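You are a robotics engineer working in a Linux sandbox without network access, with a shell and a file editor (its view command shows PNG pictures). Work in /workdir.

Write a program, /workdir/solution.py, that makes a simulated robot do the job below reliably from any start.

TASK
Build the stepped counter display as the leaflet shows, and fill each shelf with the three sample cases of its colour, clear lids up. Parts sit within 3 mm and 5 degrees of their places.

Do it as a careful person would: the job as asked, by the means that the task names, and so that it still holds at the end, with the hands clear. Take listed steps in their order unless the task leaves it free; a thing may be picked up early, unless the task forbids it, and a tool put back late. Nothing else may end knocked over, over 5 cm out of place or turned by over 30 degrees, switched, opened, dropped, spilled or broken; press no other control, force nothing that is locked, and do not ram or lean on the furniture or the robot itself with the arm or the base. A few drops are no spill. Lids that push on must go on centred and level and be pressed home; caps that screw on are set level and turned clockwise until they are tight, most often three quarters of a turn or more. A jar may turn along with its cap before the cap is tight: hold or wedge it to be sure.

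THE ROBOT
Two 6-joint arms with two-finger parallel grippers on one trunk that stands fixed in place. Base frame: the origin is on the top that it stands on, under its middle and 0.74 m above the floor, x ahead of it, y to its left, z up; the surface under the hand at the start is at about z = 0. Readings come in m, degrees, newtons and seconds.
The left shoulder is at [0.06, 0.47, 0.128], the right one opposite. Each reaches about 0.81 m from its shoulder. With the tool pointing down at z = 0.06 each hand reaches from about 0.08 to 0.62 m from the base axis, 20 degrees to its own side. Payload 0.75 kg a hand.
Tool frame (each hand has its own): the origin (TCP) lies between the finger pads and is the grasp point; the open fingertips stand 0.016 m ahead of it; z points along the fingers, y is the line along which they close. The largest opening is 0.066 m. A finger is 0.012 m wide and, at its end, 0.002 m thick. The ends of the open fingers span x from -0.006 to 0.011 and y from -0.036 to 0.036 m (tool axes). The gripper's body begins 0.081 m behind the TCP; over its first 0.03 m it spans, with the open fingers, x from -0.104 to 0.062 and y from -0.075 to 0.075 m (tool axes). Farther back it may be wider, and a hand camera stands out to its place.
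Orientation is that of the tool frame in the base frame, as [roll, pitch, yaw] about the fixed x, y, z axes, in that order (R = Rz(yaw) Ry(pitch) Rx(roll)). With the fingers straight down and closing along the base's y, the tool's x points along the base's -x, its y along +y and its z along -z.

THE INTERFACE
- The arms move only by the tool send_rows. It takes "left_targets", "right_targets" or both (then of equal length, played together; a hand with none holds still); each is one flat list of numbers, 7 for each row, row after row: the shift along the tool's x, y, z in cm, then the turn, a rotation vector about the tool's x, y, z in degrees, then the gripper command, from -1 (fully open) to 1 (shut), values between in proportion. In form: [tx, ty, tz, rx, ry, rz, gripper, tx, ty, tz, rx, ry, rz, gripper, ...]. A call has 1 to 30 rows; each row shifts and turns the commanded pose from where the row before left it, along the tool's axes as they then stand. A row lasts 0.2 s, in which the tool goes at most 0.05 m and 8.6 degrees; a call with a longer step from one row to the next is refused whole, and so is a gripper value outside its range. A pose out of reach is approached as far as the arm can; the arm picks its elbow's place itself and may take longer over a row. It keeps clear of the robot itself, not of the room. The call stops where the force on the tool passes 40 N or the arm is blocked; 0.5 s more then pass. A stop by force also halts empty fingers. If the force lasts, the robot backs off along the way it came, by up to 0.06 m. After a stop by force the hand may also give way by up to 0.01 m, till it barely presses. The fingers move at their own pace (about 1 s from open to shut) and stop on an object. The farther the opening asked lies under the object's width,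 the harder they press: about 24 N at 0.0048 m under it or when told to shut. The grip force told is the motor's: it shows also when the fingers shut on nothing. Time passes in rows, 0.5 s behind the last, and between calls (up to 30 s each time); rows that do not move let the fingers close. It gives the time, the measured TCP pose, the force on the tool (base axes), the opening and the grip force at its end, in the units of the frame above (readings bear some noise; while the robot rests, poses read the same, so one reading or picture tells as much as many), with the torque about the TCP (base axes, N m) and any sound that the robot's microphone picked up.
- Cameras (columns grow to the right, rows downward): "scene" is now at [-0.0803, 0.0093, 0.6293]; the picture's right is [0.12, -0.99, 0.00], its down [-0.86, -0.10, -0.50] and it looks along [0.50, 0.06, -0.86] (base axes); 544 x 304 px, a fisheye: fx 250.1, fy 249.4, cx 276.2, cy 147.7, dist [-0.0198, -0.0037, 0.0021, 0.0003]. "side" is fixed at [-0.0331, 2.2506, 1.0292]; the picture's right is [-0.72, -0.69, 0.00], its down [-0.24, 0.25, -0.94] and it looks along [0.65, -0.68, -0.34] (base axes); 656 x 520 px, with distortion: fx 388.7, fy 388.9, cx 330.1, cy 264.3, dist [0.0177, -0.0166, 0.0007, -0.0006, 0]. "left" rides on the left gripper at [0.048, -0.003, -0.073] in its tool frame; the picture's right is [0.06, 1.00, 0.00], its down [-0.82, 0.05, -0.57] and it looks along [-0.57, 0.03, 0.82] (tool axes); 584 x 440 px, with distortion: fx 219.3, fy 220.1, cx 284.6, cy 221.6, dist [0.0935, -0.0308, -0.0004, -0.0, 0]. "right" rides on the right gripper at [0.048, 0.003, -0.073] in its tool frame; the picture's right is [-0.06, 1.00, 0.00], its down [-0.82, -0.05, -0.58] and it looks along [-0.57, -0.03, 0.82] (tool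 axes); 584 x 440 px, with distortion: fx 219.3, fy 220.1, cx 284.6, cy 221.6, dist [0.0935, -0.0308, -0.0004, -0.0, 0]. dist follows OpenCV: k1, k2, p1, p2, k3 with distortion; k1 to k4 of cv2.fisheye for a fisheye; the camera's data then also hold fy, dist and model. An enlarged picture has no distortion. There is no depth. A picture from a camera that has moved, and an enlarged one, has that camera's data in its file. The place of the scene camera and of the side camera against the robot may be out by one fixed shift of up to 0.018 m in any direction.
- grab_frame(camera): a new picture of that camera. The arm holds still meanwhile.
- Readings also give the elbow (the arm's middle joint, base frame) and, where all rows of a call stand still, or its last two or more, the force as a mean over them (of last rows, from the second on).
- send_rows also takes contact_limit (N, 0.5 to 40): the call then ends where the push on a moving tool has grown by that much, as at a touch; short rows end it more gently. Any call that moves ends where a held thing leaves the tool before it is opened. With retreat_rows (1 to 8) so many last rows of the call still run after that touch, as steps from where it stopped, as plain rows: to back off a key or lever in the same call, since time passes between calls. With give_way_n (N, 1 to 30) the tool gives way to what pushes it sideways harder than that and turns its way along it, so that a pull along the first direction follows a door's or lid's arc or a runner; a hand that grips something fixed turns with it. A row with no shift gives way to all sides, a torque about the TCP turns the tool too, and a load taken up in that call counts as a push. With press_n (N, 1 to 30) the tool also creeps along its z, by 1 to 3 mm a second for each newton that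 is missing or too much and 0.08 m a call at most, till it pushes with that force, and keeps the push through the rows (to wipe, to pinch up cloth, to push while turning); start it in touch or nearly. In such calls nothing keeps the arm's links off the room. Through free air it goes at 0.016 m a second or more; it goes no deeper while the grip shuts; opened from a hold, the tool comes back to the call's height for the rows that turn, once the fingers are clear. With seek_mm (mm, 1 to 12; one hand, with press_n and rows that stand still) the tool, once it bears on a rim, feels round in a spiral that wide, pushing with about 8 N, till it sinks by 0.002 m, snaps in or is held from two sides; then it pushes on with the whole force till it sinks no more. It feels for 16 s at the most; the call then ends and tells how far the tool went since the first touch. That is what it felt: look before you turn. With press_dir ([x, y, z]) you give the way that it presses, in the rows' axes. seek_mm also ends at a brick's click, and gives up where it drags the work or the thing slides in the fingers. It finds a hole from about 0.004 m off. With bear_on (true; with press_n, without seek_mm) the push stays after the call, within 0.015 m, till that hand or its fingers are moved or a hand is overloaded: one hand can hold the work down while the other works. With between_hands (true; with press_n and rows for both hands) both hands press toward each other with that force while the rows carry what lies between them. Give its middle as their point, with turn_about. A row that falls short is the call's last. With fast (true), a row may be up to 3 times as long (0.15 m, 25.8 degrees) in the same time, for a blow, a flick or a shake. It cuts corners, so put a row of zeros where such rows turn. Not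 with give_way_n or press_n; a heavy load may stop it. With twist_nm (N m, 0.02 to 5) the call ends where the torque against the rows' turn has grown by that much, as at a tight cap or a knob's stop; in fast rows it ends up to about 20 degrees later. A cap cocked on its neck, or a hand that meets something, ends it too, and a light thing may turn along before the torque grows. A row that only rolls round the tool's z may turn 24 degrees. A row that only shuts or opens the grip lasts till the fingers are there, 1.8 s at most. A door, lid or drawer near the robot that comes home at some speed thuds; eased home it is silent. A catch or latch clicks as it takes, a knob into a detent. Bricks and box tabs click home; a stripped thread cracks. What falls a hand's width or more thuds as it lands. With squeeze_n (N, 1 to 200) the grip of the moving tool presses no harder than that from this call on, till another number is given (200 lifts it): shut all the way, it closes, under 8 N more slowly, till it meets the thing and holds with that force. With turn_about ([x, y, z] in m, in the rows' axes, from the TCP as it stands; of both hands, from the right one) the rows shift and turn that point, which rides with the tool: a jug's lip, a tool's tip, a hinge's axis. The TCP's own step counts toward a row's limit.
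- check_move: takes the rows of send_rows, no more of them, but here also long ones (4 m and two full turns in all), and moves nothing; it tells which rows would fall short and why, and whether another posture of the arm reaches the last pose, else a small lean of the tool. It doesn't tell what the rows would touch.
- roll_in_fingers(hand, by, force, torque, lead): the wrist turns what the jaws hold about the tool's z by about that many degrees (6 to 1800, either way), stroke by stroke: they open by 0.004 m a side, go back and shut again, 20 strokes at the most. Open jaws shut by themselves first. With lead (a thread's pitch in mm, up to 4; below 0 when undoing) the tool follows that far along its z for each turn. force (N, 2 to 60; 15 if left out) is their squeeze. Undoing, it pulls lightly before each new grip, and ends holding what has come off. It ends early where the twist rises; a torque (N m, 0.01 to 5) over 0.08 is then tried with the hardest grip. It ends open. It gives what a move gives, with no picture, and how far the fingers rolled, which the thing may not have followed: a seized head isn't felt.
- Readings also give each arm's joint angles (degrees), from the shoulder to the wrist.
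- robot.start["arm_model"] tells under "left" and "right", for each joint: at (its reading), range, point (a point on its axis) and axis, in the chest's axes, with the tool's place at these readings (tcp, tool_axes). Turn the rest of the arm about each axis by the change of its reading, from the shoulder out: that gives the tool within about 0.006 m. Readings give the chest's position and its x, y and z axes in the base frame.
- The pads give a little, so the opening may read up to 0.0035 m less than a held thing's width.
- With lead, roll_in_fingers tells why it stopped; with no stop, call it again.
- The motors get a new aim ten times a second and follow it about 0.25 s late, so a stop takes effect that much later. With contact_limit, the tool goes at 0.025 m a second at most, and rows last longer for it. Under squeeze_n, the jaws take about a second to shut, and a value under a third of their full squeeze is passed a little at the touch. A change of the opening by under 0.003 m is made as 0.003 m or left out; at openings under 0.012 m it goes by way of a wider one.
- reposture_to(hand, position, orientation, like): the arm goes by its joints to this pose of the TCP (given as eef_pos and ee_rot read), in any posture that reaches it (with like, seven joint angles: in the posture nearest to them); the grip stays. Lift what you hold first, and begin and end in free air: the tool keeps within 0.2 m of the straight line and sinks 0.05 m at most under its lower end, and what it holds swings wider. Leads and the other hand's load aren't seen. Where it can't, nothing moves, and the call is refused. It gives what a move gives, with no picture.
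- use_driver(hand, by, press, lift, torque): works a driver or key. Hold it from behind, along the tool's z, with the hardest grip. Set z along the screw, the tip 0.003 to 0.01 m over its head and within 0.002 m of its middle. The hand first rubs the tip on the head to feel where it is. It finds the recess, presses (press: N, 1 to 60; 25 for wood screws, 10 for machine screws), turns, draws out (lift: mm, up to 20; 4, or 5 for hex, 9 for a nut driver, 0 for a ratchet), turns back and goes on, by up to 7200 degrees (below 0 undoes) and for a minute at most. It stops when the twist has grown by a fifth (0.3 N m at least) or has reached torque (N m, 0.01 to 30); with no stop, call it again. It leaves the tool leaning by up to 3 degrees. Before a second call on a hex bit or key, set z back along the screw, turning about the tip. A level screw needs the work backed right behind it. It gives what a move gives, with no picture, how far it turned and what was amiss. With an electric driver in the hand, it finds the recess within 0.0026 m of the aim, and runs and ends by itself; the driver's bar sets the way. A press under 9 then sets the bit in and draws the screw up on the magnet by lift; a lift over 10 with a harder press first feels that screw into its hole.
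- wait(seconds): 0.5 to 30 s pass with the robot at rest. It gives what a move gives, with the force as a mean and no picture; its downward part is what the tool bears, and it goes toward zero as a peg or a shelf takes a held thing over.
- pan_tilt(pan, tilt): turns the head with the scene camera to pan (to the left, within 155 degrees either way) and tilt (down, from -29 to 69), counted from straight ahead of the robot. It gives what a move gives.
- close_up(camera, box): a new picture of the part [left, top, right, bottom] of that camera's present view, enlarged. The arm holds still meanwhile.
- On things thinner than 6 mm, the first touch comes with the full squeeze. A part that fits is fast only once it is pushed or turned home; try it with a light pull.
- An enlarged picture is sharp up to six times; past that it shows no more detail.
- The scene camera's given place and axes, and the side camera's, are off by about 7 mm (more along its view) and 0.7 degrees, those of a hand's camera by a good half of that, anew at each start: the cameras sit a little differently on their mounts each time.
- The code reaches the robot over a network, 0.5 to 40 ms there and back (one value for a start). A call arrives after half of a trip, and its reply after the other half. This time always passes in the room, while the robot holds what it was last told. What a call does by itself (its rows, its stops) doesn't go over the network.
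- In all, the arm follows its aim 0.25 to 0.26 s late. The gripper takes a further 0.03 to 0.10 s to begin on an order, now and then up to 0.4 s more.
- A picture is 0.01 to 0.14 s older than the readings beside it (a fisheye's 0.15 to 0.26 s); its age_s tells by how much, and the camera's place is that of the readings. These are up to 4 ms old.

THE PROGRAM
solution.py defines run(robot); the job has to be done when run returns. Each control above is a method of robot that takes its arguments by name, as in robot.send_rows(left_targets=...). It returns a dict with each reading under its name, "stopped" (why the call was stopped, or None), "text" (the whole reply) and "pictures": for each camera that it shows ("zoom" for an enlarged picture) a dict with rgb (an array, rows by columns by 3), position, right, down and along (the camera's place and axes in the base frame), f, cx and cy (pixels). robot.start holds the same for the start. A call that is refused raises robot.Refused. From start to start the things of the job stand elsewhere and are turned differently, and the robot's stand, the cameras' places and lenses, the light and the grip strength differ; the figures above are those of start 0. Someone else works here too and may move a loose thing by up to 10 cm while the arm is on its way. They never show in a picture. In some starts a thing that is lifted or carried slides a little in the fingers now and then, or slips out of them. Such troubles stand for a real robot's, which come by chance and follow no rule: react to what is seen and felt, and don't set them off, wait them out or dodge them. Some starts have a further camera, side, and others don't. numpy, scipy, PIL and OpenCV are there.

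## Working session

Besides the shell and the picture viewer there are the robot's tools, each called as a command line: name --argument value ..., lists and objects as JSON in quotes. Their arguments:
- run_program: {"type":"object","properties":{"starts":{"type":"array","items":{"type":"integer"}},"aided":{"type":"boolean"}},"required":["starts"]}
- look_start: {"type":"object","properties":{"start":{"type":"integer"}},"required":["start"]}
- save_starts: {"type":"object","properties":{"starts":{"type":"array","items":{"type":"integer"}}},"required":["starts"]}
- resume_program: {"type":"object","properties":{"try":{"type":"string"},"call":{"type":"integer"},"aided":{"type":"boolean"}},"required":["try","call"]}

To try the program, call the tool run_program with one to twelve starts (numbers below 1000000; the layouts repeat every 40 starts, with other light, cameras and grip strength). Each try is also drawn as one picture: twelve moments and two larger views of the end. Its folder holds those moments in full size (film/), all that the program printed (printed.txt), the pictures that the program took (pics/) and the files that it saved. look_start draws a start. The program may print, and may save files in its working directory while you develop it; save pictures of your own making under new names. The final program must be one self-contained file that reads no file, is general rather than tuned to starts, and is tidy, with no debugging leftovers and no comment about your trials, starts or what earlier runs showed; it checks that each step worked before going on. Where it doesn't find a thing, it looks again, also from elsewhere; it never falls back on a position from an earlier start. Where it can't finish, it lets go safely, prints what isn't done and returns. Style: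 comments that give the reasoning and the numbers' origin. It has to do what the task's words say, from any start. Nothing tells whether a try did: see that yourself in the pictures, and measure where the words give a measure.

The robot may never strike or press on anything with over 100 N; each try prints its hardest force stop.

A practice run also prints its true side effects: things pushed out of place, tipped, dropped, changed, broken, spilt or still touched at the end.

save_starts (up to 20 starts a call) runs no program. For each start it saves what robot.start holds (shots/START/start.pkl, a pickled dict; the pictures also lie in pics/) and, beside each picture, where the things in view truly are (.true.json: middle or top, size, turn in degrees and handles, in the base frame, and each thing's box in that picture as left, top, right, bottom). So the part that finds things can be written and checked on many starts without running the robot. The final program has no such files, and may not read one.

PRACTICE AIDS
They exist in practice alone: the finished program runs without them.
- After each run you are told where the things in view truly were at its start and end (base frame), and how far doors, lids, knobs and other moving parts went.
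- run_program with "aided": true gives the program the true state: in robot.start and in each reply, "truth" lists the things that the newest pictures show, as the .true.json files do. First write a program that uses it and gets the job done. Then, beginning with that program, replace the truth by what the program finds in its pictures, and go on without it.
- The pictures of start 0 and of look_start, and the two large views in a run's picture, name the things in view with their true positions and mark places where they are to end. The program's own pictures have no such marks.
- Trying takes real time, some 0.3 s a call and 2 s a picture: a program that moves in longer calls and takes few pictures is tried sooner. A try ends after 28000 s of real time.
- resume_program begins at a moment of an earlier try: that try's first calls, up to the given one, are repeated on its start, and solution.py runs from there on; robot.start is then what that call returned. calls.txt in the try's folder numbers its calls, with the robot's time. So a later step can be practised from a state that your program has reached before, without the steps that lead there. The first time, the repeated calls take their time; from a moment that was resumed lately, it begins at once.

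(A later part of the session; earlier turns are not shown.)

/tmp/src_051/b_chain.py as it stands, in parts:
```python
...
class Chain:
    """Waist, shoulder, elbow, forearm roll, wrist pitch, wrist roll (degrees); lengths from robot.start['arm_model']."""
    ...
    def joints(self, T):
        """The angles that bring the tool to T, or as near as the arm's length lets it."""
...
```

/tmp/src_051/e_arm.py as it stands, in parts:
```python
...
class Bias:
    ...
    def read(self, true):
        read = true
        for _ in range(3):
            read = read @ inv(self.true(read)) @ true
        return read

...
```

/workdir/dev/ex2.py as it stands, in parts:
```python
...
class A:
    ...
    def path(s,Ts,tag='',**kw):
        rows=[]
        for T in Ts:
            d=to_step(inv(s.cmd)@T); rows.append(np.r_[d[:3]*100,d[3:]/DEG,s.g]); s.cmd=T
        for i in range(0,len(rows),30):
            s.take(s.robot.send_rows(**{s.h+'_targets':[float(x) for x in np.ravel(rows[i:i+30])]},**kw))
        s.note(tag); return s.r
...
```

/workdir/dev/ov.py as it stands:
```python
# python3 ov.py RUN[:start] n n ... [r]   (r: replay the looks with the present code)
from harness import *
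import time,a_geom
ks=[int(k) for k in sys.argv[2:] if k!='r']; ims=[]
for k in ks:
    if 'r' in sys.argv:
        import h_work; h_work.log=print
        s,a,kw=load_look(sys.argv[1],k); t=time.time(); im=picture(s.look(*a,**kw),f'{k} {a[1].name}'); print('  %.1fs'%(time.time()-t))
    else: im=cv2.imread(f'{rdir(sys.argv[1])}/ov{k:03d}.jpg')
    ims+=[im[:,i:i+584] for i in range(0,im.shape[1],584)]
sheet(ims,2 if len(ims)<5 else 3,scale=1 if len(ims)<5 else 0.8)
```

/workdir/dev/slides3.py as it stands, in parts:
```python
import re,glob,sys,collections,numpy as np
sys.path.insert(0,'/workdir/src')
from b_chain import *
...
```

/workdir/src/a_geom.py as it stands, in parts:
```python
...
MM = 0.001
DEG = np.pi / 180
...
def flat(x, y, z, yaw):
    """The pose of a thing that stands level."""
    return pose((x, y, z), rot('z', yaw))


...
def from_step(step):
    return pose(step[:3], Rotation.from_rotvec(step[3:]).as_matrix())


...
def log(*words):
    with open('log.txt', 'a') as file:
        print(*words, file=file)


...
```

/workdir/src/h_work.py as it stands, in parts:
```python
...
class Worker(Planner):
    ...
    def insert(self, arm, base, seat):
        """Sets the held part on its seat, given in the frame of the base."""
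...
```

```bash
cd /workdir/dev; ./tr 58:80 8 2 220; echo; ./tr 58:81 6 1 220; echo; ./tr 58:82 10 2 220; python3 slides3.py "[58]"
```

```text
STATE 1 call 46
[1] look left tray q0.70 all0.70 [[90 187]]  by [2.1 7.3 0.2 3.8 -1.0 1.3] 
[2] look right tray q0.88 all0.88 [[141 210]]  by [-5.9 7.3 1.6 1.8 0.0 -4.0] 
stand 0.37 [460.0 20.0 0.0 0.0 0.0 -60.0] -69.56046402891688
stroke right [-39.5 -88.0 29.5 -180.0 0.0 0.0] 7 7
[3] look right plinth q0.77 all0.86 [[206 206]]  by [-0.2 0.2 -0.2 -0.2 0.3 -0.2] 
[4] look right plinth q0.86 all0.85 [[115 115]]  by [0.0 0.1 0.4 -0.2 -0.1 0.2] 
at plinth [1.9 -0.9 -5.6 0.4 0.9 0.0]
TROUBLE the fingers do not get round the plinth
--
PLACED case teal [ 0.1 -0.   0.4] 0.9
STATE 15 call 713
FILL case teal [0.0 0.0 4.0] left 0.83 [529.8 292.2 4.0 -0.0 -0.0 7.7] [0.0 2.7 26.0 113.4 113.4 -25.1]
[73] look left case q0.79 all0.77 [[111 111]]  by [-0.5 -0.6 0.1 0.2 0.1 -0.0] 
[74] look left case q0.74 all0.75 [[77 77]]  by [0.0 0.0 0.4 -0.0 -0.1 -0.0] 
at case [-0.5 0.4 -1.7 -0.1 0.4 0.3]
opening 33.8
lifted 33.8 [530.6 293.2 40.4 0.3 -0.4 7.7]
TROUBLE the left arm stopped: stopped in row 14 (left hand): the held thing left the tool; the commanded pose is now the measured one

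[1] look left tray q0.66 all0.66 [[8 162]]  by [21.5 -6.9 -0.5 2.7 -0.2 -3.1] 
[2] look right tray q0.88 all0.88 [[29 232]]  by [13.5 15.4 0.1 -0.9 -0.3 -0.3] 
stand 0.62 [420.0 10.0 0.0 0.0 0.0 -60.0] -54.80024449243814
stroke right [4.5 88.0 29.5 0.0 180.0 0.0] 6 6
[3] look right plinth q0.81 all0.88 [[267 269]]  by [-2.4 0.7 1.8 0.1 -0.0 0.0] 
[4] look right plinth q0.28 all0.54 [[79 79] [10 13]]  by [0.2 -0.1 0.1 0.0 0.1 0.1] 
TROUBLE the plinth is not where it was

opening 18.2
  now [431.3 -31.5 0.0 0.0 0.0 110.5] -0.4646584194396439
STATE 5 call 278
FILL shelf pink [60.0 0.0 33.0] right 0.67 [577.5 -347.5 4.0 0.0 0.0 7.3] [-0.0 -0.2 18.4 119.3 119.3 -15.7]
[21] look right shelf q0.88 all0.90 [[217 217]]  by [-0.1 -1.0 -0.0 0.3 0.3 -0.1] 
[22] look right shelf q0.90 all0.88 [[206 206]]  by [0.1 -0.2 -0.1 -0.0 -0.0 0.0] 
  lower
at shelf [-1.0 0.0 1.0 -0.2 0.4 0.3]
opening 47.199999999999996
lifted 47.199999999999996 [576.0 -348.4 39.7 0.1 -0.4 7.1]
TROUBLE the right arm stopped: stopped in row 16 (right hand): the held thing left the tool; the commanded pose is now the measured one
--
  seen [5.2 1.2 18.8 -0.0 -0.0 0.0]
  lower [-0.3 -0.3 9.6] [-0.3 -0.1 7.5] [-0.3 0.2 5.6] [-0.2 0.0 5.4] [-0.4 0.3 1.7] [-0.1 -0.1 1.2] [-0.1 0.1 0.0]
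[37] look right plinth q0.76 all0.80 [[205 205] [204 205] [108 108]] held0.84 by [0.1 -0.3 -0.1 0.0 0.0 0.1] [-0.3 0.1 0.1 0.4 0.7 0.1]
  seen [-0.4 0.3 0.1 0.0 -0.2 -0.2]
[38] look right shelf q0.85 all0.82 [[214 214] [54 56] [266 266]]  by [0.2 0.2 -0.2 -0.1 0.1 0.0] 
PLACED shelf teal [-0.4  0.3 -0. ] 0.3
STATE 8 call 445
FILL shelf yellow [-44.0 0.0 77.0] right 0 [651.5 -338.1 4.0 0.0 -0.0 7.1] False
stroke right [-0.1 27.0 24.1 0.0 164.0 0.0] 6 6
[39] look right shelf q0.42 all0.46 [[22 30] [42 42] [41 41] [61 61]]  by [14.0 -3.2 -4.5 -1.1 -0.7 0.8] 
TROUBLE the shelf is not where it was
(0, 0) 2 [] | calm dz [-0.6  0.2  1. ]
(0, 5) 2 [(-0.5, (3.5, 0.5))] | calm dz [-0.6 -0.6 -0.5]
(0, 10) 1 [] | calm dz [0.6 0.6 0.6]
(0, 15) 6 [(1.0, 'OUT')] | calm dz [-0.4 -0.2  1. ]
(0, 20) 7 [(0.2, (4.8, 0.8))] | calm dz [-0.8 -0.5  0.8]
(0, 25) 3 [] | calm dz [-0.2  0.6  1.4]
(0, 30) 1 [] | calm dz [0.7 0.7 0.7]
(30, 5) 1 [] | calm dz [-0.6 -0.6 -0.6]
(30, 20) 2 [] | calm dz [0.6 0.8 1.1]
```

```bash
cd /workdir/dev; python3 ov.py 58:81 3 4 2>&1 | tail -2; ./lg 58:81 . 200 | sed -n 1,24p; ./lg 58:80 . 200 | sed -n 1,30p
```

```text
fingers 0.92 [-2.6 -2.5 5.6 0.1 -0.1 0.2]
fingers 0.91 [8.4 0.7 -7.3 0.1 0.3 -0.1]
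find plinth wood [478.2  -3.4  20.1] 175 q0.73 c1.00
find shelf yellow [ 565.1 -305.2   22.9] 170 q0.92 c1.00
find shelf pink [ 490.8 -291.8   23.9] 170 q0.93 c1.00
find cheek wood [457.4 239.6  25.2] 0 q0.87 c1.00
find cheek wood [457.6 191.6  25.4] 0 q0.86 c1.00
head [ -0.     0.   -18.6    0.06   0.14   0.  ]
easel [246.   44.9   0.3] -4.0 0.76
tray [454.9 310.9   1.5] 0.3 0.83
find header blue [ 357.7 -269.1    1.9] 170 q0.77 c0.90
find shelf teal [ 416.3 -278.4    3.8] 170 q0.90 c0.98
tray [ 465.8 -287.2    1. ] 170.0 0.84
find case pink [360.7 289.3   3.8] 45 q0.56 c1.00
find case pink [456.4 350.9   3.6] 83 q0.57 c1.00
find case pink [531.5 290.3   4. ] 85 q0.55 c1.00
find case teal [539.4 424.6   4. ] 49 q0.52 c0.84
find case teal [285.9 350.7  -0.2] 43 q0.54 c0.60
find case teal [456.2 290.4   4.1] 8 q0.51 c0.56
find case yellow [399.1 423.2   3.8] 61 q0.55 c0.91
find case yellow [381.2 350.5   3.7] 8 q0.61 c0.86
find case yellow [531.5 351.7   3.8] -2 q0.56 c0.95
STATE 1 call 46
look left tray q0.66 all0.66 [[8 162]]  by [21.5 -6.9 -0.5 2.7 -0.2 -3.1] 
fingers 0.9 [2.2 -1.8 -0.9 0.3 -0.0 -0.1]
fingers 0.92 [-3.2 0.2 1.4 0.1 -0.1 0.0]
find plinth wood [518.2  28.9  10.6] 10 q0.76 c1.00
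find shelf yellow [ 635.6 -240.5    9.1] 11 q0.94 c1.00
find shelf pink [ 562.1 -255.5    9.8] 11 q0.94 c1.00
find cheek wood [528.2 247.4  16.7] -0 q0.86 c1.00
find cheek wood [527.7 199.3  16.8] 0 q0.86 c0.99
head [  0.    -0.   -12.1   -0.45  -0.19   0.  ]
easel [309.2  70.4   0. ] -8.0 0.69
tray [528.8 312.6   1.8] -0.1 0.87
find header blue [ 432.3 -288.2    2. ] 12 q0.78 c0.89
find shelf teal [ 490.2 -274.4    3.9] 12 q0.92 c0.99
tray [ 537.5 -264.8    1.2] 11.9 0.85
find case pink [531.2 352.8   3.6] -8 q0.56 c0.99
find case pink [364.2 398.6  -0.1] 58 q0.50 c0.89
find case pink [606.1 292.5   3.7] 82 q0.59 c1.00
find case teal [605.5 412.7   4.1] 93 q0.54 c0.95
find case teal [427.6 287.6   3.8] 84 q0.57 c0.74
find case teal [530.4 292.6   4. ] 8 q0.56 c0.68
find case yellow [552.6 430.1   3.9] 73 q0.58 c0.94
find case yellow [469.7 397.9   3.9] 44 q0.56 c0.94
find case yellow [605.6 351.3   4.1] -3 q0.58 c0.98
STATE 1 call 46
look left tray q0.70 all0.70 [[90 187]]  by [2.1 7.3 0.2 3.8 -1.0 1.3] 
look right tray q0.88 all0.88 [[141 210]]  by [-5.9 7.3 1.6 1.8 0.0 -4.0] 
refind plinth wood q0.76 c1.00 [0.0 -0.4 0.1 -0.0 0.1 0.0] 
refind shelf yellow q0.95 c1.00 [0.4 0.1 -0.0 0.0 -0.0 0.1] 
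refind shelf pink q0.94 c1.00 [0.3 -0.1 0.0 0.0 -0.0 0.1] 
refind cheek wood q0.82 c0.97 [-0.4 -0.3 -0.0 -0.0 -0.0 -0.0] 
refind cheek wood q0.82 c0.99 [-0.4 -0.3 -0.0 0.0 -0.0 -0.0] 
```

View /workdir/dev/v/t.png

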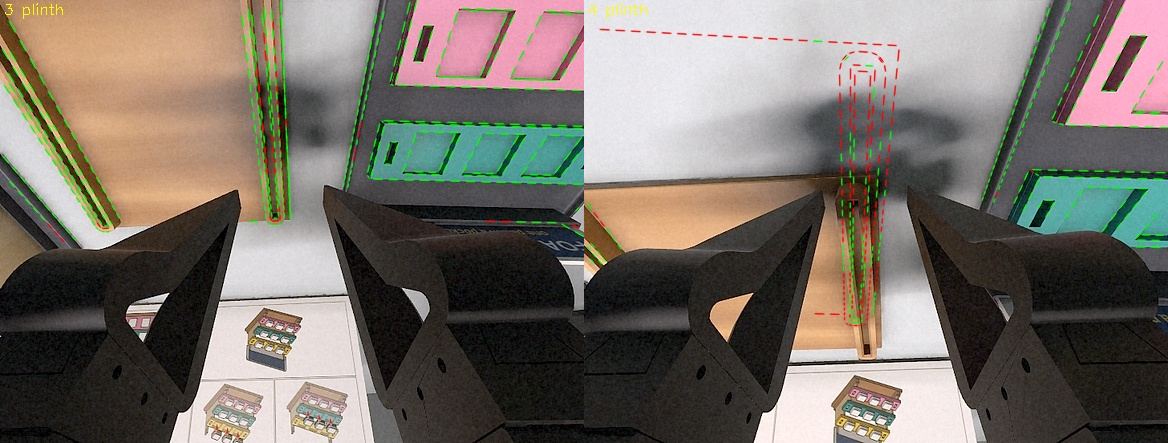

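```bash
cd /workdir/dev; ./lg 58:80 . 200 | grep -v refind | sed -n 22,60p; ./tr 57:80 6 1 200; python3 ov.py 58:80 3 4 2>&1 | tail -2; cat ../src/e_arm.py
```

```text
find case yellow [605.6 351.3   4.1] -3 q0.58 c0.98
STATE 1 call 46
look left tray q0.70 all0.70 [[90 187]]  by [2.1 7.3 0.2 3.8 -1.0 1.3] 
look right tray q0.88 all0.88 [[141 210]]  by [-5.9 7.3 1.6 1.8 0.0 -4.0] 
stand 0.37 [460.0 20.0 0.0 0.0 0.0 -60.0] -69.56046402891688
stroke right [-39.5 -88.0 29.5 -180.0 0.0 0.0] 7 7
look right plinth q0.77 all0.86 [[206 206]]  by [-0.2 0.2 -0.2 -0.2 0.3 -0.2] 
look right plinth q0.86 all0.85 [[115 115]]  by [0.0 0.1 0.4 -0.2 -0.1 0.2] 
at plinth [1.9 -0.9 -5.6 0.4 0.9 0.0]
TROUBLE the fingers do not get round the plinth
STATE 2 call 80
stand 0.38 [460.0 20.0 0.0 0.0 0.0 -60.0] -69.56434649792598
stroke right [1.1 -88.0 30.1 0.0 168.0 -0.0] 7 7
look right plinth q0.80 all0.85 [[225 228]]  by [-2.5 -0.1 0.2 -0.1 -0.1 0.0] 
look right plinth q0.82 all0.81 [[106 108]]  by [-0.2 -0.2 -0.2 -0.1 0.0 -0.1] 
at plinth [1.1 -0.4 3.1 -0.0 0.1 -0.1]
opening 18.2
  now [459.7 21.3 0.0 0.0 0.0 -59.3] -0.7312102390150841
STATE 3 call 129
FILL cheek wood [0.0 -88.0 9.0] left 0.89 [530.5 194.1 4.0 0.0 0.0 -0.1] [-40.1 0.0 64.6 0.0 164.0 0.0]
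look left cheek q0.80 all0.71 [[205 206]]  by [0.2 0.8 -0.5 0.2 -0.2 -0.0] 
look left cheek q0.77 all0.73 [[184 184]]  by [-0.1 0.1 -0.1 -0.0 0.1 0.0] 
at cheek [-0.0 0.7 -0.0 0.1 0.1 -0.3]
opening 4.8
lifted 4.8 [528.9 195.5 39.3 -0.2 0.2 0.3]
look left plinth q0.78 all0.75 [[138 138] [106 106] [111 112]] held0.70 by [0.7 -0.8 1.6 -0.1 0.0 -0.0] [-0.2 -0.1 0.2 0.1 0.5 -0.1]
  seen [4.1 -1.6 33.1 -0.1 -2.5 0.1]
look left plinth q0.79 all0.75 [[127 127] [110 110] [109 109]] held0.70 by [-0.5 -0.1 -0.3 0.2 -0.1 0.0] [-0.2 -0.1 0.4 0.0 0.8 -0.2]
  seen [3.1 -0.0 24.5 -0.1 -2.5 0.1]
  lower [1.1 0.1 11.2] [1.4 0.3 9.3] [1.0 0.2 7.4] [-0.3 0.4 3.6] [-0.4 0.4 2.5] [-0.7 0.3 1.4] [-0.9 0.1 -0.3]
  hooked [-1.4 -0.1 0.8 -0.1 -0.4 0.1]
  lower
look left plinth q0.69 all0.69 [[83 85] [115 115] [88 88]] held0.67 by [0.3 -0.0 -0.3 0.1 -0.3 -0.0] [-0.1 -0.1 0.5 -0.0 0.7 0.1]
  seen [-0.4 -0.2 1.1 -0.2 -0.8 -0.0]
look left cheek q0.68 all0.72 [[97 97] [87 88] [106 131]]  by [-0.0 -0.3 0.9 -0.3 0.2 0.0] 
PLACED cheek wood [-0.9 -0.4  0.5] 0.6
STATE 4 call 177
FILL cheek wood [0.0 88.0 9.0] left 0.91 [531.0 242.5 3.9 -0.0 -0.0 -0.9] [-40.1 0.0 64.6 0.0 164.0 0.0]
look left cheek q0.81 all0.73 [[189 189]]  by [0.2 0.8 -0.5 0.0 -0.0 0.1] 
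stand 0.29 [450.0 20.0 0.0 0.0 0.0 -60.0] -69.56212764977636
stroke right [-39.5 -88.0 29.5 -180.0 0.0 0.0] 7 7
[3] look right plinth q0.78 all0.87 [[207 207]]  by [-0.4 0.3 -0.3 -0.3 0.2 -0.2] 
[4] look right plinth q0.85 all0.84 [[113 113]]  by [0.1 0.1 0.4 0.0 -0.1 0.2] 
at plinth [-0.3 -0.4 -1.6 0.1 -0.0 -0.2]
opening 0.0
TROUBLE the fingers missed the plinth
from b_chain import *
from d_shapes import *


# ------------------------------------------------------------------ an arm

OPEN = 66  # mm


class Trouble(Exception):
    """A step did not go as planned; the caller looks again and tries anew."""


class Lost(Trouble):
    def __init__(self, thing):
        super().__init__(f'the {thing.name} is not where it was')
        self.thing = thing


class BadHold(Trouble):
    """The held part has to be set down and taken anew."""


class Figure:
    """The solids of an arm, for telling what it hides and what it would touch."""

    def __init__(self, chain, parent=None):
        self.chain = chain
        self.hand = Body('hand', hand_shape(), parent=parent)
        self.fingers = [Body('finger', finger_shape(side), parent=self.hand) for side in (-1, 1)]
        self.links = [Body('upper arm', upper_arm_shape()), Body('forearm', forearm_shape())]
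        self.gripper = [self.hand] + self.fingers
        self.bodies = self.gripper + self.links

    def follow(self, opening):
        """Sets fingers and links to go with the hand's pose."""
        for finger, side in zip(self.fingers, (-1, 1)):
            finger.local = pose((0, side * opening / 2 * MM, 0))
        for link, T in zip(self.links, self.chain.links(self.chain.joints(self.hand.T))):
            link.local = T


class Bias:
    """By how much a hand's true pose is off from its reading: a shift and a turn about the TCP, in base axes.

    A few fixed causes explain it to about 1 mm and 0.3 degrees, and each look with the hand's camera tells of
    them: where the shoulder is as the scene camera has it, where the hand's camera is, and the joints' zeros.
    """
    SHOULDER = np.diag([10, 10, 5]) * MM
    SCATTER = spread(1.5, 0.4)

    def __init__(self, chain):
        self.chain, self.looks = chain, []
        self.causes, self.normal = np.zeros(14), np.eye(14)
        self.rest = 0  # what the last look found beyond these causes; it holds only near there

    def slopes(self, read):
        """The bias that each cause gives when it is of the usual size."""
        upper, fore, wrist, _ = self.chain.links(self.chain.joints(read))
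        shifts = [*self.SHOULDER, *(2 * MM * read[:3, :3].T)]
        turns = [((1, 0, 0), upper, 0.5), ((0, 1, 0), upper, 0.5), (UP, upper, 1.5), (upper[:3, 1], upper, 0.8),
                 (fore[:3, 1], fore, 0.8), (fore[:3, 2], wrist, 3), (wrist[:3, 1], wrist, 1.8), (wrist[:3, 2], wrist, 3)]
        return np.transpose([np.r_[shift, 0, 0, 0] for shift in shifts] + [
            np.r_[np.cross(axis, (read - link)[:3, 3]), axis] * degrees * DEG for axis, link, degrees in turns])

    def true(self, read):
        bias = from_step(self.slopes(read) @ self.causes + self.rest)
        return pose(read[:3, 3] + bias[:3, 3], bias[:3, :3] @ read[:3, :3])

    def read(self, true):
        read = true
        for _ in range(3):
            read = read @ inv(self.true(read)) @ true
        return read

    def learn(self, read, true):
        """Takes in a look. One that does not agree with the others gets little weight."""
        bias = to_step(pose((true - read)[:3, 3], true[:3, :3] @ read[:3, :3].T))
        self.looks.append(np.c_[self.slopes(read), bias] / self.SCATTER[:, None])
        looks, trust = np.array(self.looks), np.ones(len(self.looks))
        for _ in range(4):
            sums = np.einsum('n,nij,nik->jk', trust, looks, looks)
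            self.normal = np.eye(14) + sums[:-1, :-1]
            self.causes = np.linalg.solve(self.normal, sums[:-1, -1])
            trust = 1 / (1 + (norm(looks @ np.r_[self.causes, -1]) / 3) ** 4)
        self.rest = bias - self.slopes(read) @ self.causes

    def doubt(self, read):
        """The spread of the hand's pose, in its own axes, before it has looked from there."""
        slopes = np.kron(np.eye(2), read[:3, :3].T) @ self.slopes(read)
        return np.linalg.cholesky(slopes @ np.linalg.solve(self.normal, slopes.T) + np.diag(spread(3, 1) ** 2))


class Arm:
    """Moves a hand to true poses.

    Three poses differ: the command, the reading (which trails the command, as the joints are soft) and
    the true pose (which is off from the reading by a bias that the hand's camera measures).
    """

    def __init__(self, robot, name):
        self.robot, self.name = robot, name
        self.side = 1 if name == 'left' else -1
        self.motors, self.chain = Chain(self.side), Chain(self.side)  # for commands and readings; for true poses
        self.bias = Bias(self.motors)
        self.reading = Body('reading')
        self.figure, self.ghost = Figure(self.chain, self.reading), Figure(self.chain)
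        self.hand = self.figure.hand
        self.parking = pose((0.33, 0.5 if name == 'left' else -0.42, 0.27), DOWN)  # beside the work, short of the wall
        self.parked = Figure(self.chain, Body('parking', local=self.parking))
        self.parked.follow(OPEN)
        self.pads = Body('pads', local=pose(TIP), parent=self.hand)  # a held thing rides on these
        self.held, self.origin, self.asked = None, None, OPEN  # origin: where the held thing was taken, and off what
        self.note(robot.start)
        self.command = self.reading.T
        self.lens = robot.start['pictures'][name]
        self.lens_pose = inv(self.reading.T) @ camera_pose(self.lens)
        self.mount = Body('camera mount', local=pose(self.lens_pose[:3, 3]), parent=self.hand)
        self.white = None

    def note(self, reply):
        turn = Rotation.from_euler('xyz', reply[self.name + '_ee_rot'], degrees=True).as_matrix()
        self.reading.local = pose(reply[self.name + '_eef_pos'], turn)
        self.hand.put(self.bias.true(self.reading.T), self.reading)
        self.opening = reply[self.name + '_gripper_width'] / MM
        self.figure.follow(self.opening)

    @property
    def at_work(self):
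        return gap(self.hand.T, self.parking)[0] > 40

    def remember_bias(self):
        self.bias.learn(self.reading.T, self.hand.T)
        self.chain.shoulder = self.motors.shoulder + Bias.SHOULDER @ self.bias.causes[:3]

    def joints_for(self, T):
        """What the joints read when the hand is truly at T."""
        return self.motors.joints(self.bias.read(T))

    def slack(self, T):
        return self.motors.slack(self.motors.joints(T @ inv(self.bias.true(T)) @ T))

    def lag(self, q, way=0):
        """By how much the joints stand past their aim: gravity pulls them on, friction holds them back on their way."""
        elbow_out = norm((self.motors.links(q)[1][:3, 3] - self.motors.shoulder)[:2])
        sag = np.array([0, 0.62 + 3.1 * elbow_out, 0.4, 0, 0.2, 0])
        friction = np.array([0.15, 0.45 + 1.6 * elbow_out, 0.4, 0.2, 0.2, 0.1])
        return sag - friction * np.tanh(np.asarray(way) / 0.3)

    def follow(self, poses, lead=0, step_mm=25):
        """Takes the hand through these true poses without feedback. lead: degrees to add against a load."""
        q, stops = self.motors.joints(self.reading.T), []
        for T in poses:
            onward = self.joints_for(T)
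            if np.abs(onward - q).max() > 0.1:
                stops += [stop - self.lag(stop, onward - q) + lead for stop in (q, onward)]
            q = onward
        self.swing(stops or [q - self.lag(q)], step_mm)

    def rise(self, by):
        """Lifts the hand by so many mm, at first straight up."""
        T = self.hand.T
        self.follow([shifted(T, UP * 0.4 * by * MM), self.chain.raised(T, T[2, 3] + by * MM)], step_mm=7)

    def descend(self, T):
        """From well above T, first comes over it and then goes straight down."""
        if self.hand.T[2, 3] - T[2, 3] > 0.015:
            self.follow([self.chain.raised(T, self.hand.T[2, 3] - 0.003), T], step_mm=10)

    def relax(self):
        """Takes away any push, so that the hand does not spring aside when it lets go."""
        self.follow([])

    def reposture(self, T):
        """Moves by the joints, after which the command is known exactly."""
        angles = Rotation.from_matrix(T[:3, :3]).as_euler('xyz', degrees=True)
        self.note(self.robot.reposture_to(hand=self.name, position=T[:3, 3].tolist(), orientation=angles.tolist()))
        self.command = T

    def play(self, poses, step_mm=45, step_degrees=8):
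        """Commands these poses, one a row; a longer step than given is split."""
        grip = float(np.clip(1 - 2 * self.asked / OPEN, -1, 1))
        rows = []
        for T in poses:
            way, start = to_step(inv(self.command) @ T), self.command
            count = int(max(np.divide(gap(start, T), (step_mm, step_degrees)))) + 1
            for k in range(count):
                onward = start @ from_step(way * (k + 1) / count)
                step, self.command = to_step(inv(self.command) @ onward), onward
                rows.append([*(step[:3] * 100), *(step[3:] / DEG), grip])
        for first in range(0, len(rows), 30):
            reply = self.robot.send_rows(**{self.name + '_targets': np.ravel(rows[first:first + 30]).tolist()})
            self.note(reply)
            # A row that falls short ends the call, too.
            why = reply['stopped'] or ('out of reach' in reply['text'] and 'a pose is out of reach')
            if why:
                self.reposture(self.reading.T)
                raise Trouble(f'the {self.name} arm stopped: {why}')

    def line(self, T, step_mm=10):
        """Moves the command straight to T."""
        self.play([T], step_mm, 4)

    def push(self, by, step_mm=10):
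        """Shifts the command by so many mm."""
        self.line(shifted(self.command, np.array(by) * MM), step_mm)

    def swing(self, stops, step_mm=25):
        """Moves the command by the joints through these postures."""
        poses, q = [], self.motors.joints(self.command)
        for stop in np.clip(stops, *Chain.RANGE):
            poses += [self.motors.tool(between) for between in self.motors.between(q, stop, step_mm, 6)]
            q = stop
        self.play(poses)

    def grip(self, opening):
        self.asked = opening
        self.play([self.command])

    def feels(self, width):
        """Whether the shut fingers hold something that wide; their pads give by a millimetre or more."""
        return max(width - 4.5, width / 3) < self.opening < width + 2.5

    def correct(self, body, goal, near_degrees):
        """One correction of the command toward the goal for a body that rides on the hand.

        Turns shake the joints, so there is none while the angle is good enough.
        """
        at = body.T[:3, 3]
        by = 0.75 * (goal[:3, 3] - at)
        askew = gap(body.T, goal)[1] > near_degrees
        turn = Rotation.from_matrix(goal[:3, :3] @ body.T[:3, :3].T) ** (0.85 * askew)
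        lever = self.hand.T[:3, 3] - at
        self.line(pose(self.command[:3, 3] + by + turn.apply(lever) - lever, turn.as_matrix() @ self.command[:3, :3]))

    def steer(self, goal, near_mm=1.0, near_degrees=1.0, tries=8, body=None, upright=0.5):
        """Corrects till the hand, or a body on it, is at the goal, and tells whether it got there.

        A miss in height counts less (upright), as the shoulder's friction is the greatest.
        """
        body = body or self.hand
        for _ in range(tries):
            log('  steer', show(inv(goal) @ body.T))
            if norm((goal[:3, 3] - body.T[:3, 3]) * (1, 1, upright)) < near_mm * MM and gap(body.T, goal)[1] < near_degrees:
                return True
            self.correct(body, goal, near_degrees)
        return False

    def room(self, T, opening, obstacles, enough, load=None):
        """The clearance (mm) of the arm with its hand at T. load: a held shape and its pose in the hand."""
        self.ghost.hand.local = T
        self.ghost.follow(opening)
        carried = [Body('load', *load, parent=self.ghost.hand)] if load else []
        return clearance(self.ghost.bodies + carried, obstacles, enough * MM) / MM
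```

View /workdir/dev/v/t.png

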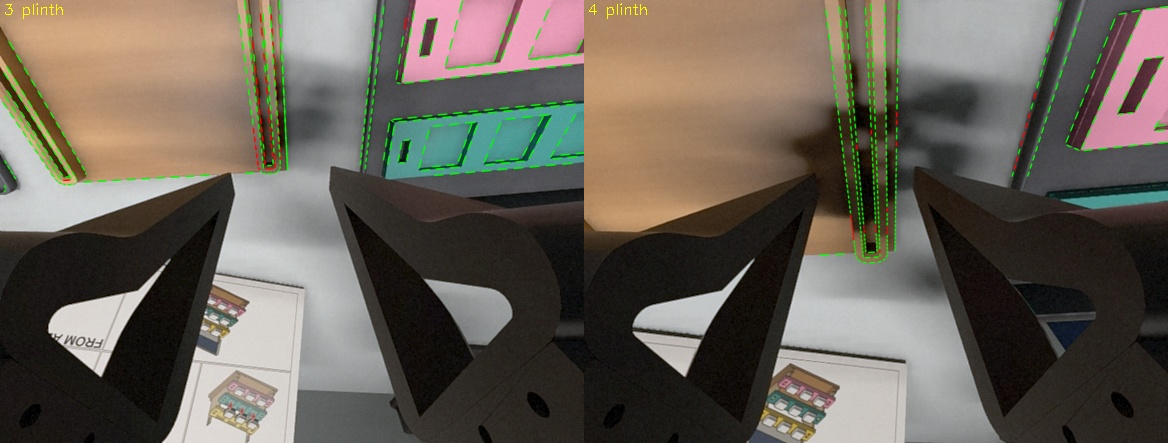

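```bash
cd /workdir/dev; grep -v "^refind [csh]" ../runs/057_start80/log.txt | sed -n 24,60p | cut -c1-160; echo; grep -v "^refind [csh]" ../runs/058_start80/log.txt | sed -n 24,62p | cut -c1-160; grep -n "RIDGE" ../src/d_shapes.py; grep -h "^at plinth" ../runs/05[2-8]*/log.txt | awk '{print $5}' | sort -n | tr '\n' ' '
```

```text
   ov 1 after call 47
look left tray q0.70 all0.70 [[93, 190]]  by [2.0, 7.6, 0.4, 3.9, -1.0, 1.2] 
   ov 2 after call 51
look right tray q0.88 all0.88 [[105, 208]]  by [-6.1, 7.2, 1.4, 1.8, 0.0, -4.0] 
refind plinth wood q0.76 c1.00 [0.0, -0.4, 0.1, -0.0, 0.1, 0.0] 
refind easel None q0.67 c1.00 [-0.1, -0.0, -0.0, -0.0, -0.0, -0.0] 
refind tray None q0.79 c1.00 [0.7, 1.2, 0.2, 0.0, -0.1, 0.3] 
refind tray None q0.81 c1.00 [0.2, 0.1, 0.2, 0.0, -0.1, 0.2] 
stand 0.29 [450.0, 20.0, 0.0, 0.0, 0.0, -60.0] -69.56212764977636
stroke right [-39.5, -88.0, 29.5, -180.0, 0.0, 0.0] 7 7
   ov 3 after call 66
look right plinth q0.78 all0.87 [[207, 207]]  by [-0.4, 0.3, -0.3, -0.3, 0.2, -0.2] 
  steer [1.2, 0.3, -2.8, 0.1, 0.3, -0.1]
  steer [1.9, -0.3, 0.3, 0.2, 0.4, -0.1]
  steer [-0.2, 1.2, 9.8, -0.4, -0.3, -0.0]
  steer [0.7, -0.5, -4.4, 0.1, 0.3, -0.2]
  steer [-0.3, 0.3, 4.1, -0.3, -0.2, -0.1]
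  steer [0.1, -0.1, -1.3, -0.1, -0.0, -0.2]
   ov 4 after call 74
look right plinth q0.85 all0.84 [[113, 113]]  by [0.1, 0.1, 0.4, 0.0, -0.1, 0.2] 
  steer [0.5, 0.0, -12.3, -0.0, -0.0, -0.2]
  steer [-1.8, 1.5, 6.7, -0.6, -0.9, -0.1]
  steer [-0.3, 0.6, -2.3, -0.2, -0.4, -0.1]
  steer [0.4, 0.2, -12.8, -0.1, -0.2, -0.1]
  steer [1.5, -1.6, -8.0, 0.1, 0.3, -0.2]
  steer [-1.5, 0.5, 5.9, -0.2, -0.4, -0.1]
at plinth [-0.3, -0.4, -1.6, 0.1, -0.0, -0.2]
opening 0.0
TROUBLE the fingers missed the plinth
STATE 2 call 84
refind plinth wood q0.76 c1.00 [-0.3, -0.3, 0.1, -0.0, 0.1, 0.1] 
refind easel None q0.71 c1.00 [-0.6, -0.2, -0.1, -0.0, -0.1, -0.0] 
refind tray None q0.79 c1.00 [0.0, -0.1, 0.2, 0.0, -0.1, 0.1] 
refind tray None q0.80 c1.00 [0.1, 0.0, 0.2, 0.0, -0.1, -0.2] 
refind plinth wood q0.76 c1.00 [0.0, -0.0, 0.1, -0.0, 0.1, -0.0] 
refind easel None q0.72 c1.00 [-0.0, -0.1, -0.1, -0.0, -0.1, -0.0] 
refind tray None q0.80 c1.00 [0.0, -0.0, 0.2, 0.0, -0.1, 0.0] 

   ov 1 after call 47
look left tray q0.70 all0.70 [[90, 187]]  by [2.1, 7.3, 0.2, 3.8, -1.0, 1.3] 
   ov 2 after call 51
look right tray q0.88 all0.88 [[141, 210]]  by [-5.9, 7.3, 1.6, 1.8, 0.0, -4.0] 
refind plinth wood q0.76 c1.00 [0.0, -0.4, 0.1, -0.0, 0.1, 0.0] 
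refind easel None q0.69 c1.00 [-0.1, -0.1, 0.0, 0.0, -0.0, 0.0] 
refind tray None q0.79 c1.00 [0.6, 1.2, 0.3, 0.0, -0.1, 0.2] 
refind tray None q0.81 c1.00 [0.2, 0.1, 0.2, 0.0, -0.1, 0.2] 
stand 0.37 [460.0, 20.0, 0.0, 0.0, 0.0, -60.0] -69.56046402891688
stroke right [-39.5, -88.0, 29.5, -180.0, 0.0, 0.0] 7 7
   ov 3 after call 66
look right plinth q0.77 all0.86 [[206, 206]]  by [-0.2, 0.2, -0.2, -0.2, 0.3, -0.2] 
  steer [1.7, -1.2, -3.0, 0.2, 0.3, 0.1]
  steer [-1.9, 1.2, 15.5, -0.6, -0.9, 0.1]
  steer [1.2, -0.4, 3.9, -0.1, 0.1, 0.0]
  steer [0.3, -0.1, 2.5, -0.1, -0.0, 0.0]
   ov 4 after call 72
look right plinth q0.86 all0.85 [[115, 115]]  by [0.0, 0.1, 0.4, -0.2, -0.1, 0.2] 
  steer [0.3, -0.1, -8.8, -0.3, -0.1, 0.1]
  steer [-0.3, 0.1, -2.3, -0.2, -0.1, 0.1]
  steer [0.2, -0.2, -2.1, -0.1, 0.1, 0.1]
  steer [-0.1, 0.3, -7.6, -0.2, -0.0, -0.0]
  steer [-1.8, 1.4, -1.1, -0.2, -0.0, 0.0]
  steer [1.0, -0.6, -9.8, 0.3, 0.8, 0.0]
at plinth [1.9, -0.9, -5.6, 0.4, 0.9, 0.0]
TROUBLE the fingers do not get round the plinth
STATE 2 call 80
refind plinth wood q0.76 c1.00 [-0.2, 0.2, 0.1, -0.0, 0.1, 0.1] 
refind easel None q0.70 c1.00 [-0.6, -0.2, -0.1, -0.0, -0.1, -0.1] 
refind tray None q0.79 c1.00 [0.0, -0.0, 0.2, 0.0, -0.1, 0.1] 
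refind tray None q0.81 c1.00 [0.2, -0.0, 0.2, 0.0, -0.1, -0.2] 
refind plinth wood q0.76 c1.00 [-0.0, 0.0, 0.1, -0.0, 0.1, 0.0] 
refind easel None q0.71 c1.00 [-0.1, -0.0, -0.0, -0.0, -0.1, -0.0] 
refind tray None q0.80 c1.00 [-0.0, -0.0, 0.2, 0.0, -0.1, 0.0] 
refind tray None q0.81 c1.00 [0.0, 0.1, 0.2, 0.0, -0.1, -0.1] 
stand 0.38 [460.0, 20.0, 0.0, 0.0, 0.0, -60.0] -69.56434649792598
stroke right [1.1, -88.0, 30.1, 0.0, 168.0, -0.0] 7 7
   ov 5 after call 108
look right plinth q0.80 all0.85 [[225, 228]]  by [-2.5, -0.1, 0.2, -0.1, -0.1, 0.0] 
7:BOARD, RIDGE = 9, 21  # heights of the plinth's board and of the ridges that hold the grooves
24:        s.ring(92.7, 9.3, RIDGE - WORN, 'in', 6.5, (0, y))
25:        s.ring(88.4, 4.9, RIDGE - WORN, None, 0, (0, y))
28:            wall = [(3.25, BOARD), (3.25, 18.4), (4.9, RIDGE - WORN), (9.3, RIDGE - WORN), (9.3, BOARD)]
30:            s.hull([(k * x, y + m * w, z) for m in (-1, 1) for x, w in ((88.4, 8.8), (92.7, 3.9)) for z in (BOARD, RIDGE - WORN)])
-5.6, -3.3, -1.9, -1.8, -1.7, -1.6, -1.6, -1.5, -1.5, -1.4, -1.4, -1.4, -1.4, -1.4, -1.4, -1.4, -1.3, -1.2, -1.2, -1.1, -1.1, -1.0, -1.0, -1.0, -1.0, -1.0, -0.9, -0.9, -0.9, -0.8, -0.8, -0.8, -0.8, -0.8, -0.7, -0.7, -0.6, -0.6, -0.6, -0.6, -0.6, -0.6, -0.5, -0.5, -0.5, -0.5, -0.5, -0.5, -0.4, -0.4, -0.3, -0.3, -0.3, -0.3, -0.2, -0.2, -0.2, -0.2, -0.2, -0.2, -0.2, -0.1, -0.1, -0.1, -0.1, -0.1, -0.1, -0.0, -0.0, 0.0, 0.0, 0.0, 0.1, 0.1, 0.1, 0.2, 0.3, 0.3, 0.3, 0.4, 0.4, 0.5, 0.5, 0.5, 0.5, 0.5, 0.6, 0.6, 0.6, 0.7, 0.7, 0.7, 0.8, 0.8, 0.8, 0.9, 1.1, 1.1, 1.3, 1.3, 1.5, 1.6, 1.6, 1.7, 1.9, 2.2, 2.5, 2.8, 2.8, 2.9, 3.1, 3.2, 3.5, 3.7, 
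```

```bash
cd /workdir/src; cat b_chain.py; cat a_geom.py; cd ../dev; cat > elb.py <<'E'
import re,glob,sys,numpy as np
sys.path.insert(0,'/workdir/src')
from b_chain import *
# elbow angle at plinth holds against steering scatter
rows=[]
for d in sorted(glob.glob('/workdir/runs/05[2-9]*')):
    L=open(d+'/log.txt').read().split('\n'); P=None; cur=None
    for l in L:
        if l.startswith('find plinth'):
            v=re.findall(r'-?\d+\.?\d*',l); P=flat(float(v[0])*MM,float(v[1])*MM,0,float(v[3]))
        if l.startswith('stroke') and P is not None:
            hold=from_step(np.array(eval(l[l.index('['):l.index(']')+1]))*np.r_[[MM]*3,[DEG]*3]); c=Chain(1 if 'left' in l else -1)
            cur=[d[-11:],round(c.joints(P@hold)[2]),[]]; P=None
        if cur and l.startswith('  steer'): cur[2].append(eval(l[l.index('['):])[2])
        if cur and l.startswith('at '): rows.append(cur); cur=None
for r in sorted(rows,key=lambda r:r[1]): print(r[0],r[1],len(r[2]),round(max(r[2]),1))
E
python3 elb.py
```

```text
from a_geom import *


# ------------------------------------------------------------------ an arm's joints

DOWN = rot('y', 180)  # the tool's axes with the fingers straight down
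TIP = np.array([4.5, 0, 16]) * MM  # middle of the fingertips in the tool frame


def grasp(tip, heading, lean):
    """The tool's pose with its fingertips at tip (mm), leaning toward the heading and closing across it.

    With a positive lean the hand's camera hangs under the fingers, with a negative one it stands above them.
    """
    turn = rot('z', heading) @ rot('y', -lean) @ DOWN
    return pose(np.array(tip) * MM - turn @ TIP, turn)


class Chain:
    """Waist, shoulder, elbow, forearm roll, wrist pitch, wrist roll (degrees); lengths from robot.start['arm_model']."""
    UPPER, FORE, HAND = np.array([0.05955, 0, 0.3]), 0.3, 0.1998
    CRANK = np.arctan2(UPPER[0], UPPER[2]) / DEG  # the elbow's angle when the arm is straight
    RANGE = np.array([[-173, -102, 14, -173, -103, -173], [173, 69, 176, 173, 124, 173]])
    # Where work is planned: inside that range, and away from the straight elbow and wrist, which steer poorly.
    LOW, HIGH = np.array([-120, -90, 25, -150, 12, -172]), np.array([120, 68, 165, 150, 123, 172])

    def __init__(self, side):
        self.shoulder = np.array([0.06, 0.47 * side, 0.128])

    def links(self, q):
        """The poses of the upper arm, the forearm, the wrist and the tool."""
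        upper = pose(self.shoulder, rot('z', q[0]) @ rot('y', q[1]))
        fore = upper @ pose(self.UPPER, rot('y', q[2]))
        wrist = fore @ pose((0, 0, self.FORE), rot('z', q[3]) @ rot('y', q[4]))
        return upper, fore, wrist, wrist @ pose((0, 0, self.HAND), rot('z', q[5]))

    def tool(self, q):
        return self.links(q)[3]

    def joints(self, T):
        """The angles that bring the tool to T, or as near as the arm's length lets it."""
        wrist = T[:3, 3] - T[:3, 2] * self.HAND - self.shoulder
        upper = norm(self.UPPER)
        cosine = np.clip((wrist @ wrist - upper ** 2 - self.FORE ** 2) / (2 * upper * self.FORE), -1, 1)
        bend = np.arccos(cosine)
        slope = np.arctan2(norm(wrist[:2]), wrist[2]) - np.arctan2(self.FORE * np.sin(bend), upper + self.FORE * cosine)
        waist = np.arctan2(wrist[1], wrist[0])
        M = (rot('z', waist / DEG) @ rot('y', (slope + bend) / DEG)).T @ T[:3, :3]
        return np.array([waist, slope - self.CRANK * DEG, bend + self.CRANK * DEG, np.arctan2(M[1, 2], M[0, 2]),
                         np.arccos(np.clip(M[2, 2], -1, 1)), np.arctan2(M[2, 1], -M[2, 0])]) / DEG

    def slack(self, q):
        """How many degrees the nearest joint has left."""
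        return min((q - self.LOW).min(), (self.HIGH - q).min())

    def between(self, start, end, step_mm, step_degrees):
        """Postures from start to end, so close that the tool makes no larger steps than these."""
        count = 1
        while True:
            postures = np.linspace(start, end, count + 1)
            poses = [self.tool(q) for q in postures]
            worst = max(max(np.divide(gap(a, b), (step_mm, step_degrees))) for a, b in zip(poses, poses[1:]))
            if worst <= 1:
                return list(postures[1:])
            count = int(count * worst) + 1

    def raised(self, T, height):
        """T at that height, drawn in toward the shoulder so that the elbow stays bent: a straight arm hangs low."""
        least = np.clip(self.joints(T)[2] - 8, self.LOW[2] + 8, 42)
        T = shifted(T, UP * (height - T[2, 3]))
        while self.joints(T)[2] < least:
            T = shifted(T, unit((self.shoulder - T[:3, 3]) * (1, 1, 0)) * 2 * MM)
        return self.tool(self.joints(T).clip(*self.RANGE))
from contextlib import suppress
from functools import cached_property
from itertools import combinations, product

import cv2
import numpy as np
from scipy.linalg import block_diag
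from scipy.ndimage import gaussian_filter1d
from scipy.spatial import ConvexHull
from scipy.spatial.transform import Rotation

MM = 0.001
DEG = np.pi / 180
UP = np.array([0.0, 0.0, 1.0])


# ------------------------------------------------------------------ poses (4 x 4 matrices, metres)

def pose(at=(0, 0, 0), turn=None):
    T = np.eye(4)
    T[:3, 3] = at
    if turn is not None:
        T[:3, :3] = turn
    return T


def rot(axis, degrees):
    c, s = np.cos(degrees * DEG), np.sin(degrees * DEG)
    return np.array({'x': [[1, 0, 0], [0, c, -s], [0, s, c]],
                     'y': [[c, 0, s], [0, 1, 0], [-s, 0, c]],
                     'z': [[c, -s, 0], [s, c, 0], [0, 0, 1]]}[axis], float)


def flat(x, y, z, yaw):
    """The pose of a thing that stands level."""
    return pose((x, y, z), rot('z', yaw))


def inv(T):
    return pose(-T[:3, :3].T @ T[:3, 3], T[:3, :3].T)


def carry(T, points):
    return np.asarray(points, float) @ T[:3, :3].T + T[:3, 3]


def from_step(step):
    return pose(step[:3], Rotation.from_rotvec(step[3:]).as_matrix())


def to_step(T):
    return np.r_[T[:3, 3], Rotation.from_matrix(T[:3, :3]).as_rotvec()]


def shifted(T, by):
    return pose(T[:3, 3] + by, T[:3, :3])


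def yaw_of(T):
    return np.arctan2(T[1, 0], T[0, 0]) / DEG


def tilt_of(T):
    return np.arccos(np.clip(T[2, 2], -1, 1)) / DEG


def wrap(degrees, period=360):
    return (degrees + period / 2) % period - period / 2


def norm(v):
    return np.linalg.norm(v, axis=-1)


def unit(v):
    v = np.asarray(v, float)
    return v / np.maximum(norm(v), 1e-12)[..., None]


def gap(A, B):
    """Distance in mm and angle in degrees between two poses."""
    step = to_step(inv(A) @ B)
    return norm(step[:3]) / MM, norm(step[3:]) / DEG


def spread(xyz_mm, turn_degrees):
    """Standard deviations of a pose along and about its own axes."""
    return np.r_[np.broadcast_to(xyz_mm, 3) * MM, np.broadcast_to(turn_degrees, 3) * DEG] + 1e-7


def log(*words):
    with open('log.txt', 'a') as file:
        print(*words, file=file)


def show(T):
    return (to_step(T) / [MM, MM, MM, DEG, DEG, DEG]).round(1).tolist()Traceback (most recent call last):
  File "/workdir/dev/elb.py", line 7, in <module>
    L=open(d+'/log.txt').read().split('\n'); P=None; cur=None
      ~~~~^^^^^^^^^^^^^^
FileNotFoundError: [Errno 2] No such file or directory: '/workdir/runs/052_start40/log.txt'
```

```bash
cd /workdir/dev; sed -i "s#05\[2-9\]\*#05[3-9]*#" elb.py; python3 elb.py | tr '\n' ';'
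```

```text
058_start93 11 13 10.6;055_start54 22 6 7.1;056_start80 23 9 9.1;057_start80 23 12 9.8;058_start80 23 10 15.5;055_start47 34 7 -0.1;055_start53 37 9 9.6;055_start44 43 12 3.9;056_start44 43 7 0.4;055_start46 44 10 7.0;055_start49 44 8 2.2;056_start57 45 13 4.0;057_start82 46 9 0.5;058_start82 46 8 1.6;057_start84 47 11 3.4;058_start84 47 11 2.9;055_start50 48 7 0.4;057_start86 49 6 -0.0;058_start86 49 6 1.3;055_start48 50 8 2.7;/056_start6 50 7 2.0;055_start45 51 8 0.4;055_start52 53 9 0.8;056_start55 53 7 1.3;057_start81 54 9 2.8;058_start81 54 8 -0.6;056_start59 55 7 0.1;057_start93 55 7 0.7;055_start51 56 8 0.6;056_start51 56 7 0.6;057_start51 56 9 1.1;058_start51 56 8 2.2;055_start56 61 8 -0.6;057_start83 62 7 1.1;058_start83 62 7 -0.4;056_start58 75 8 0.1;
```

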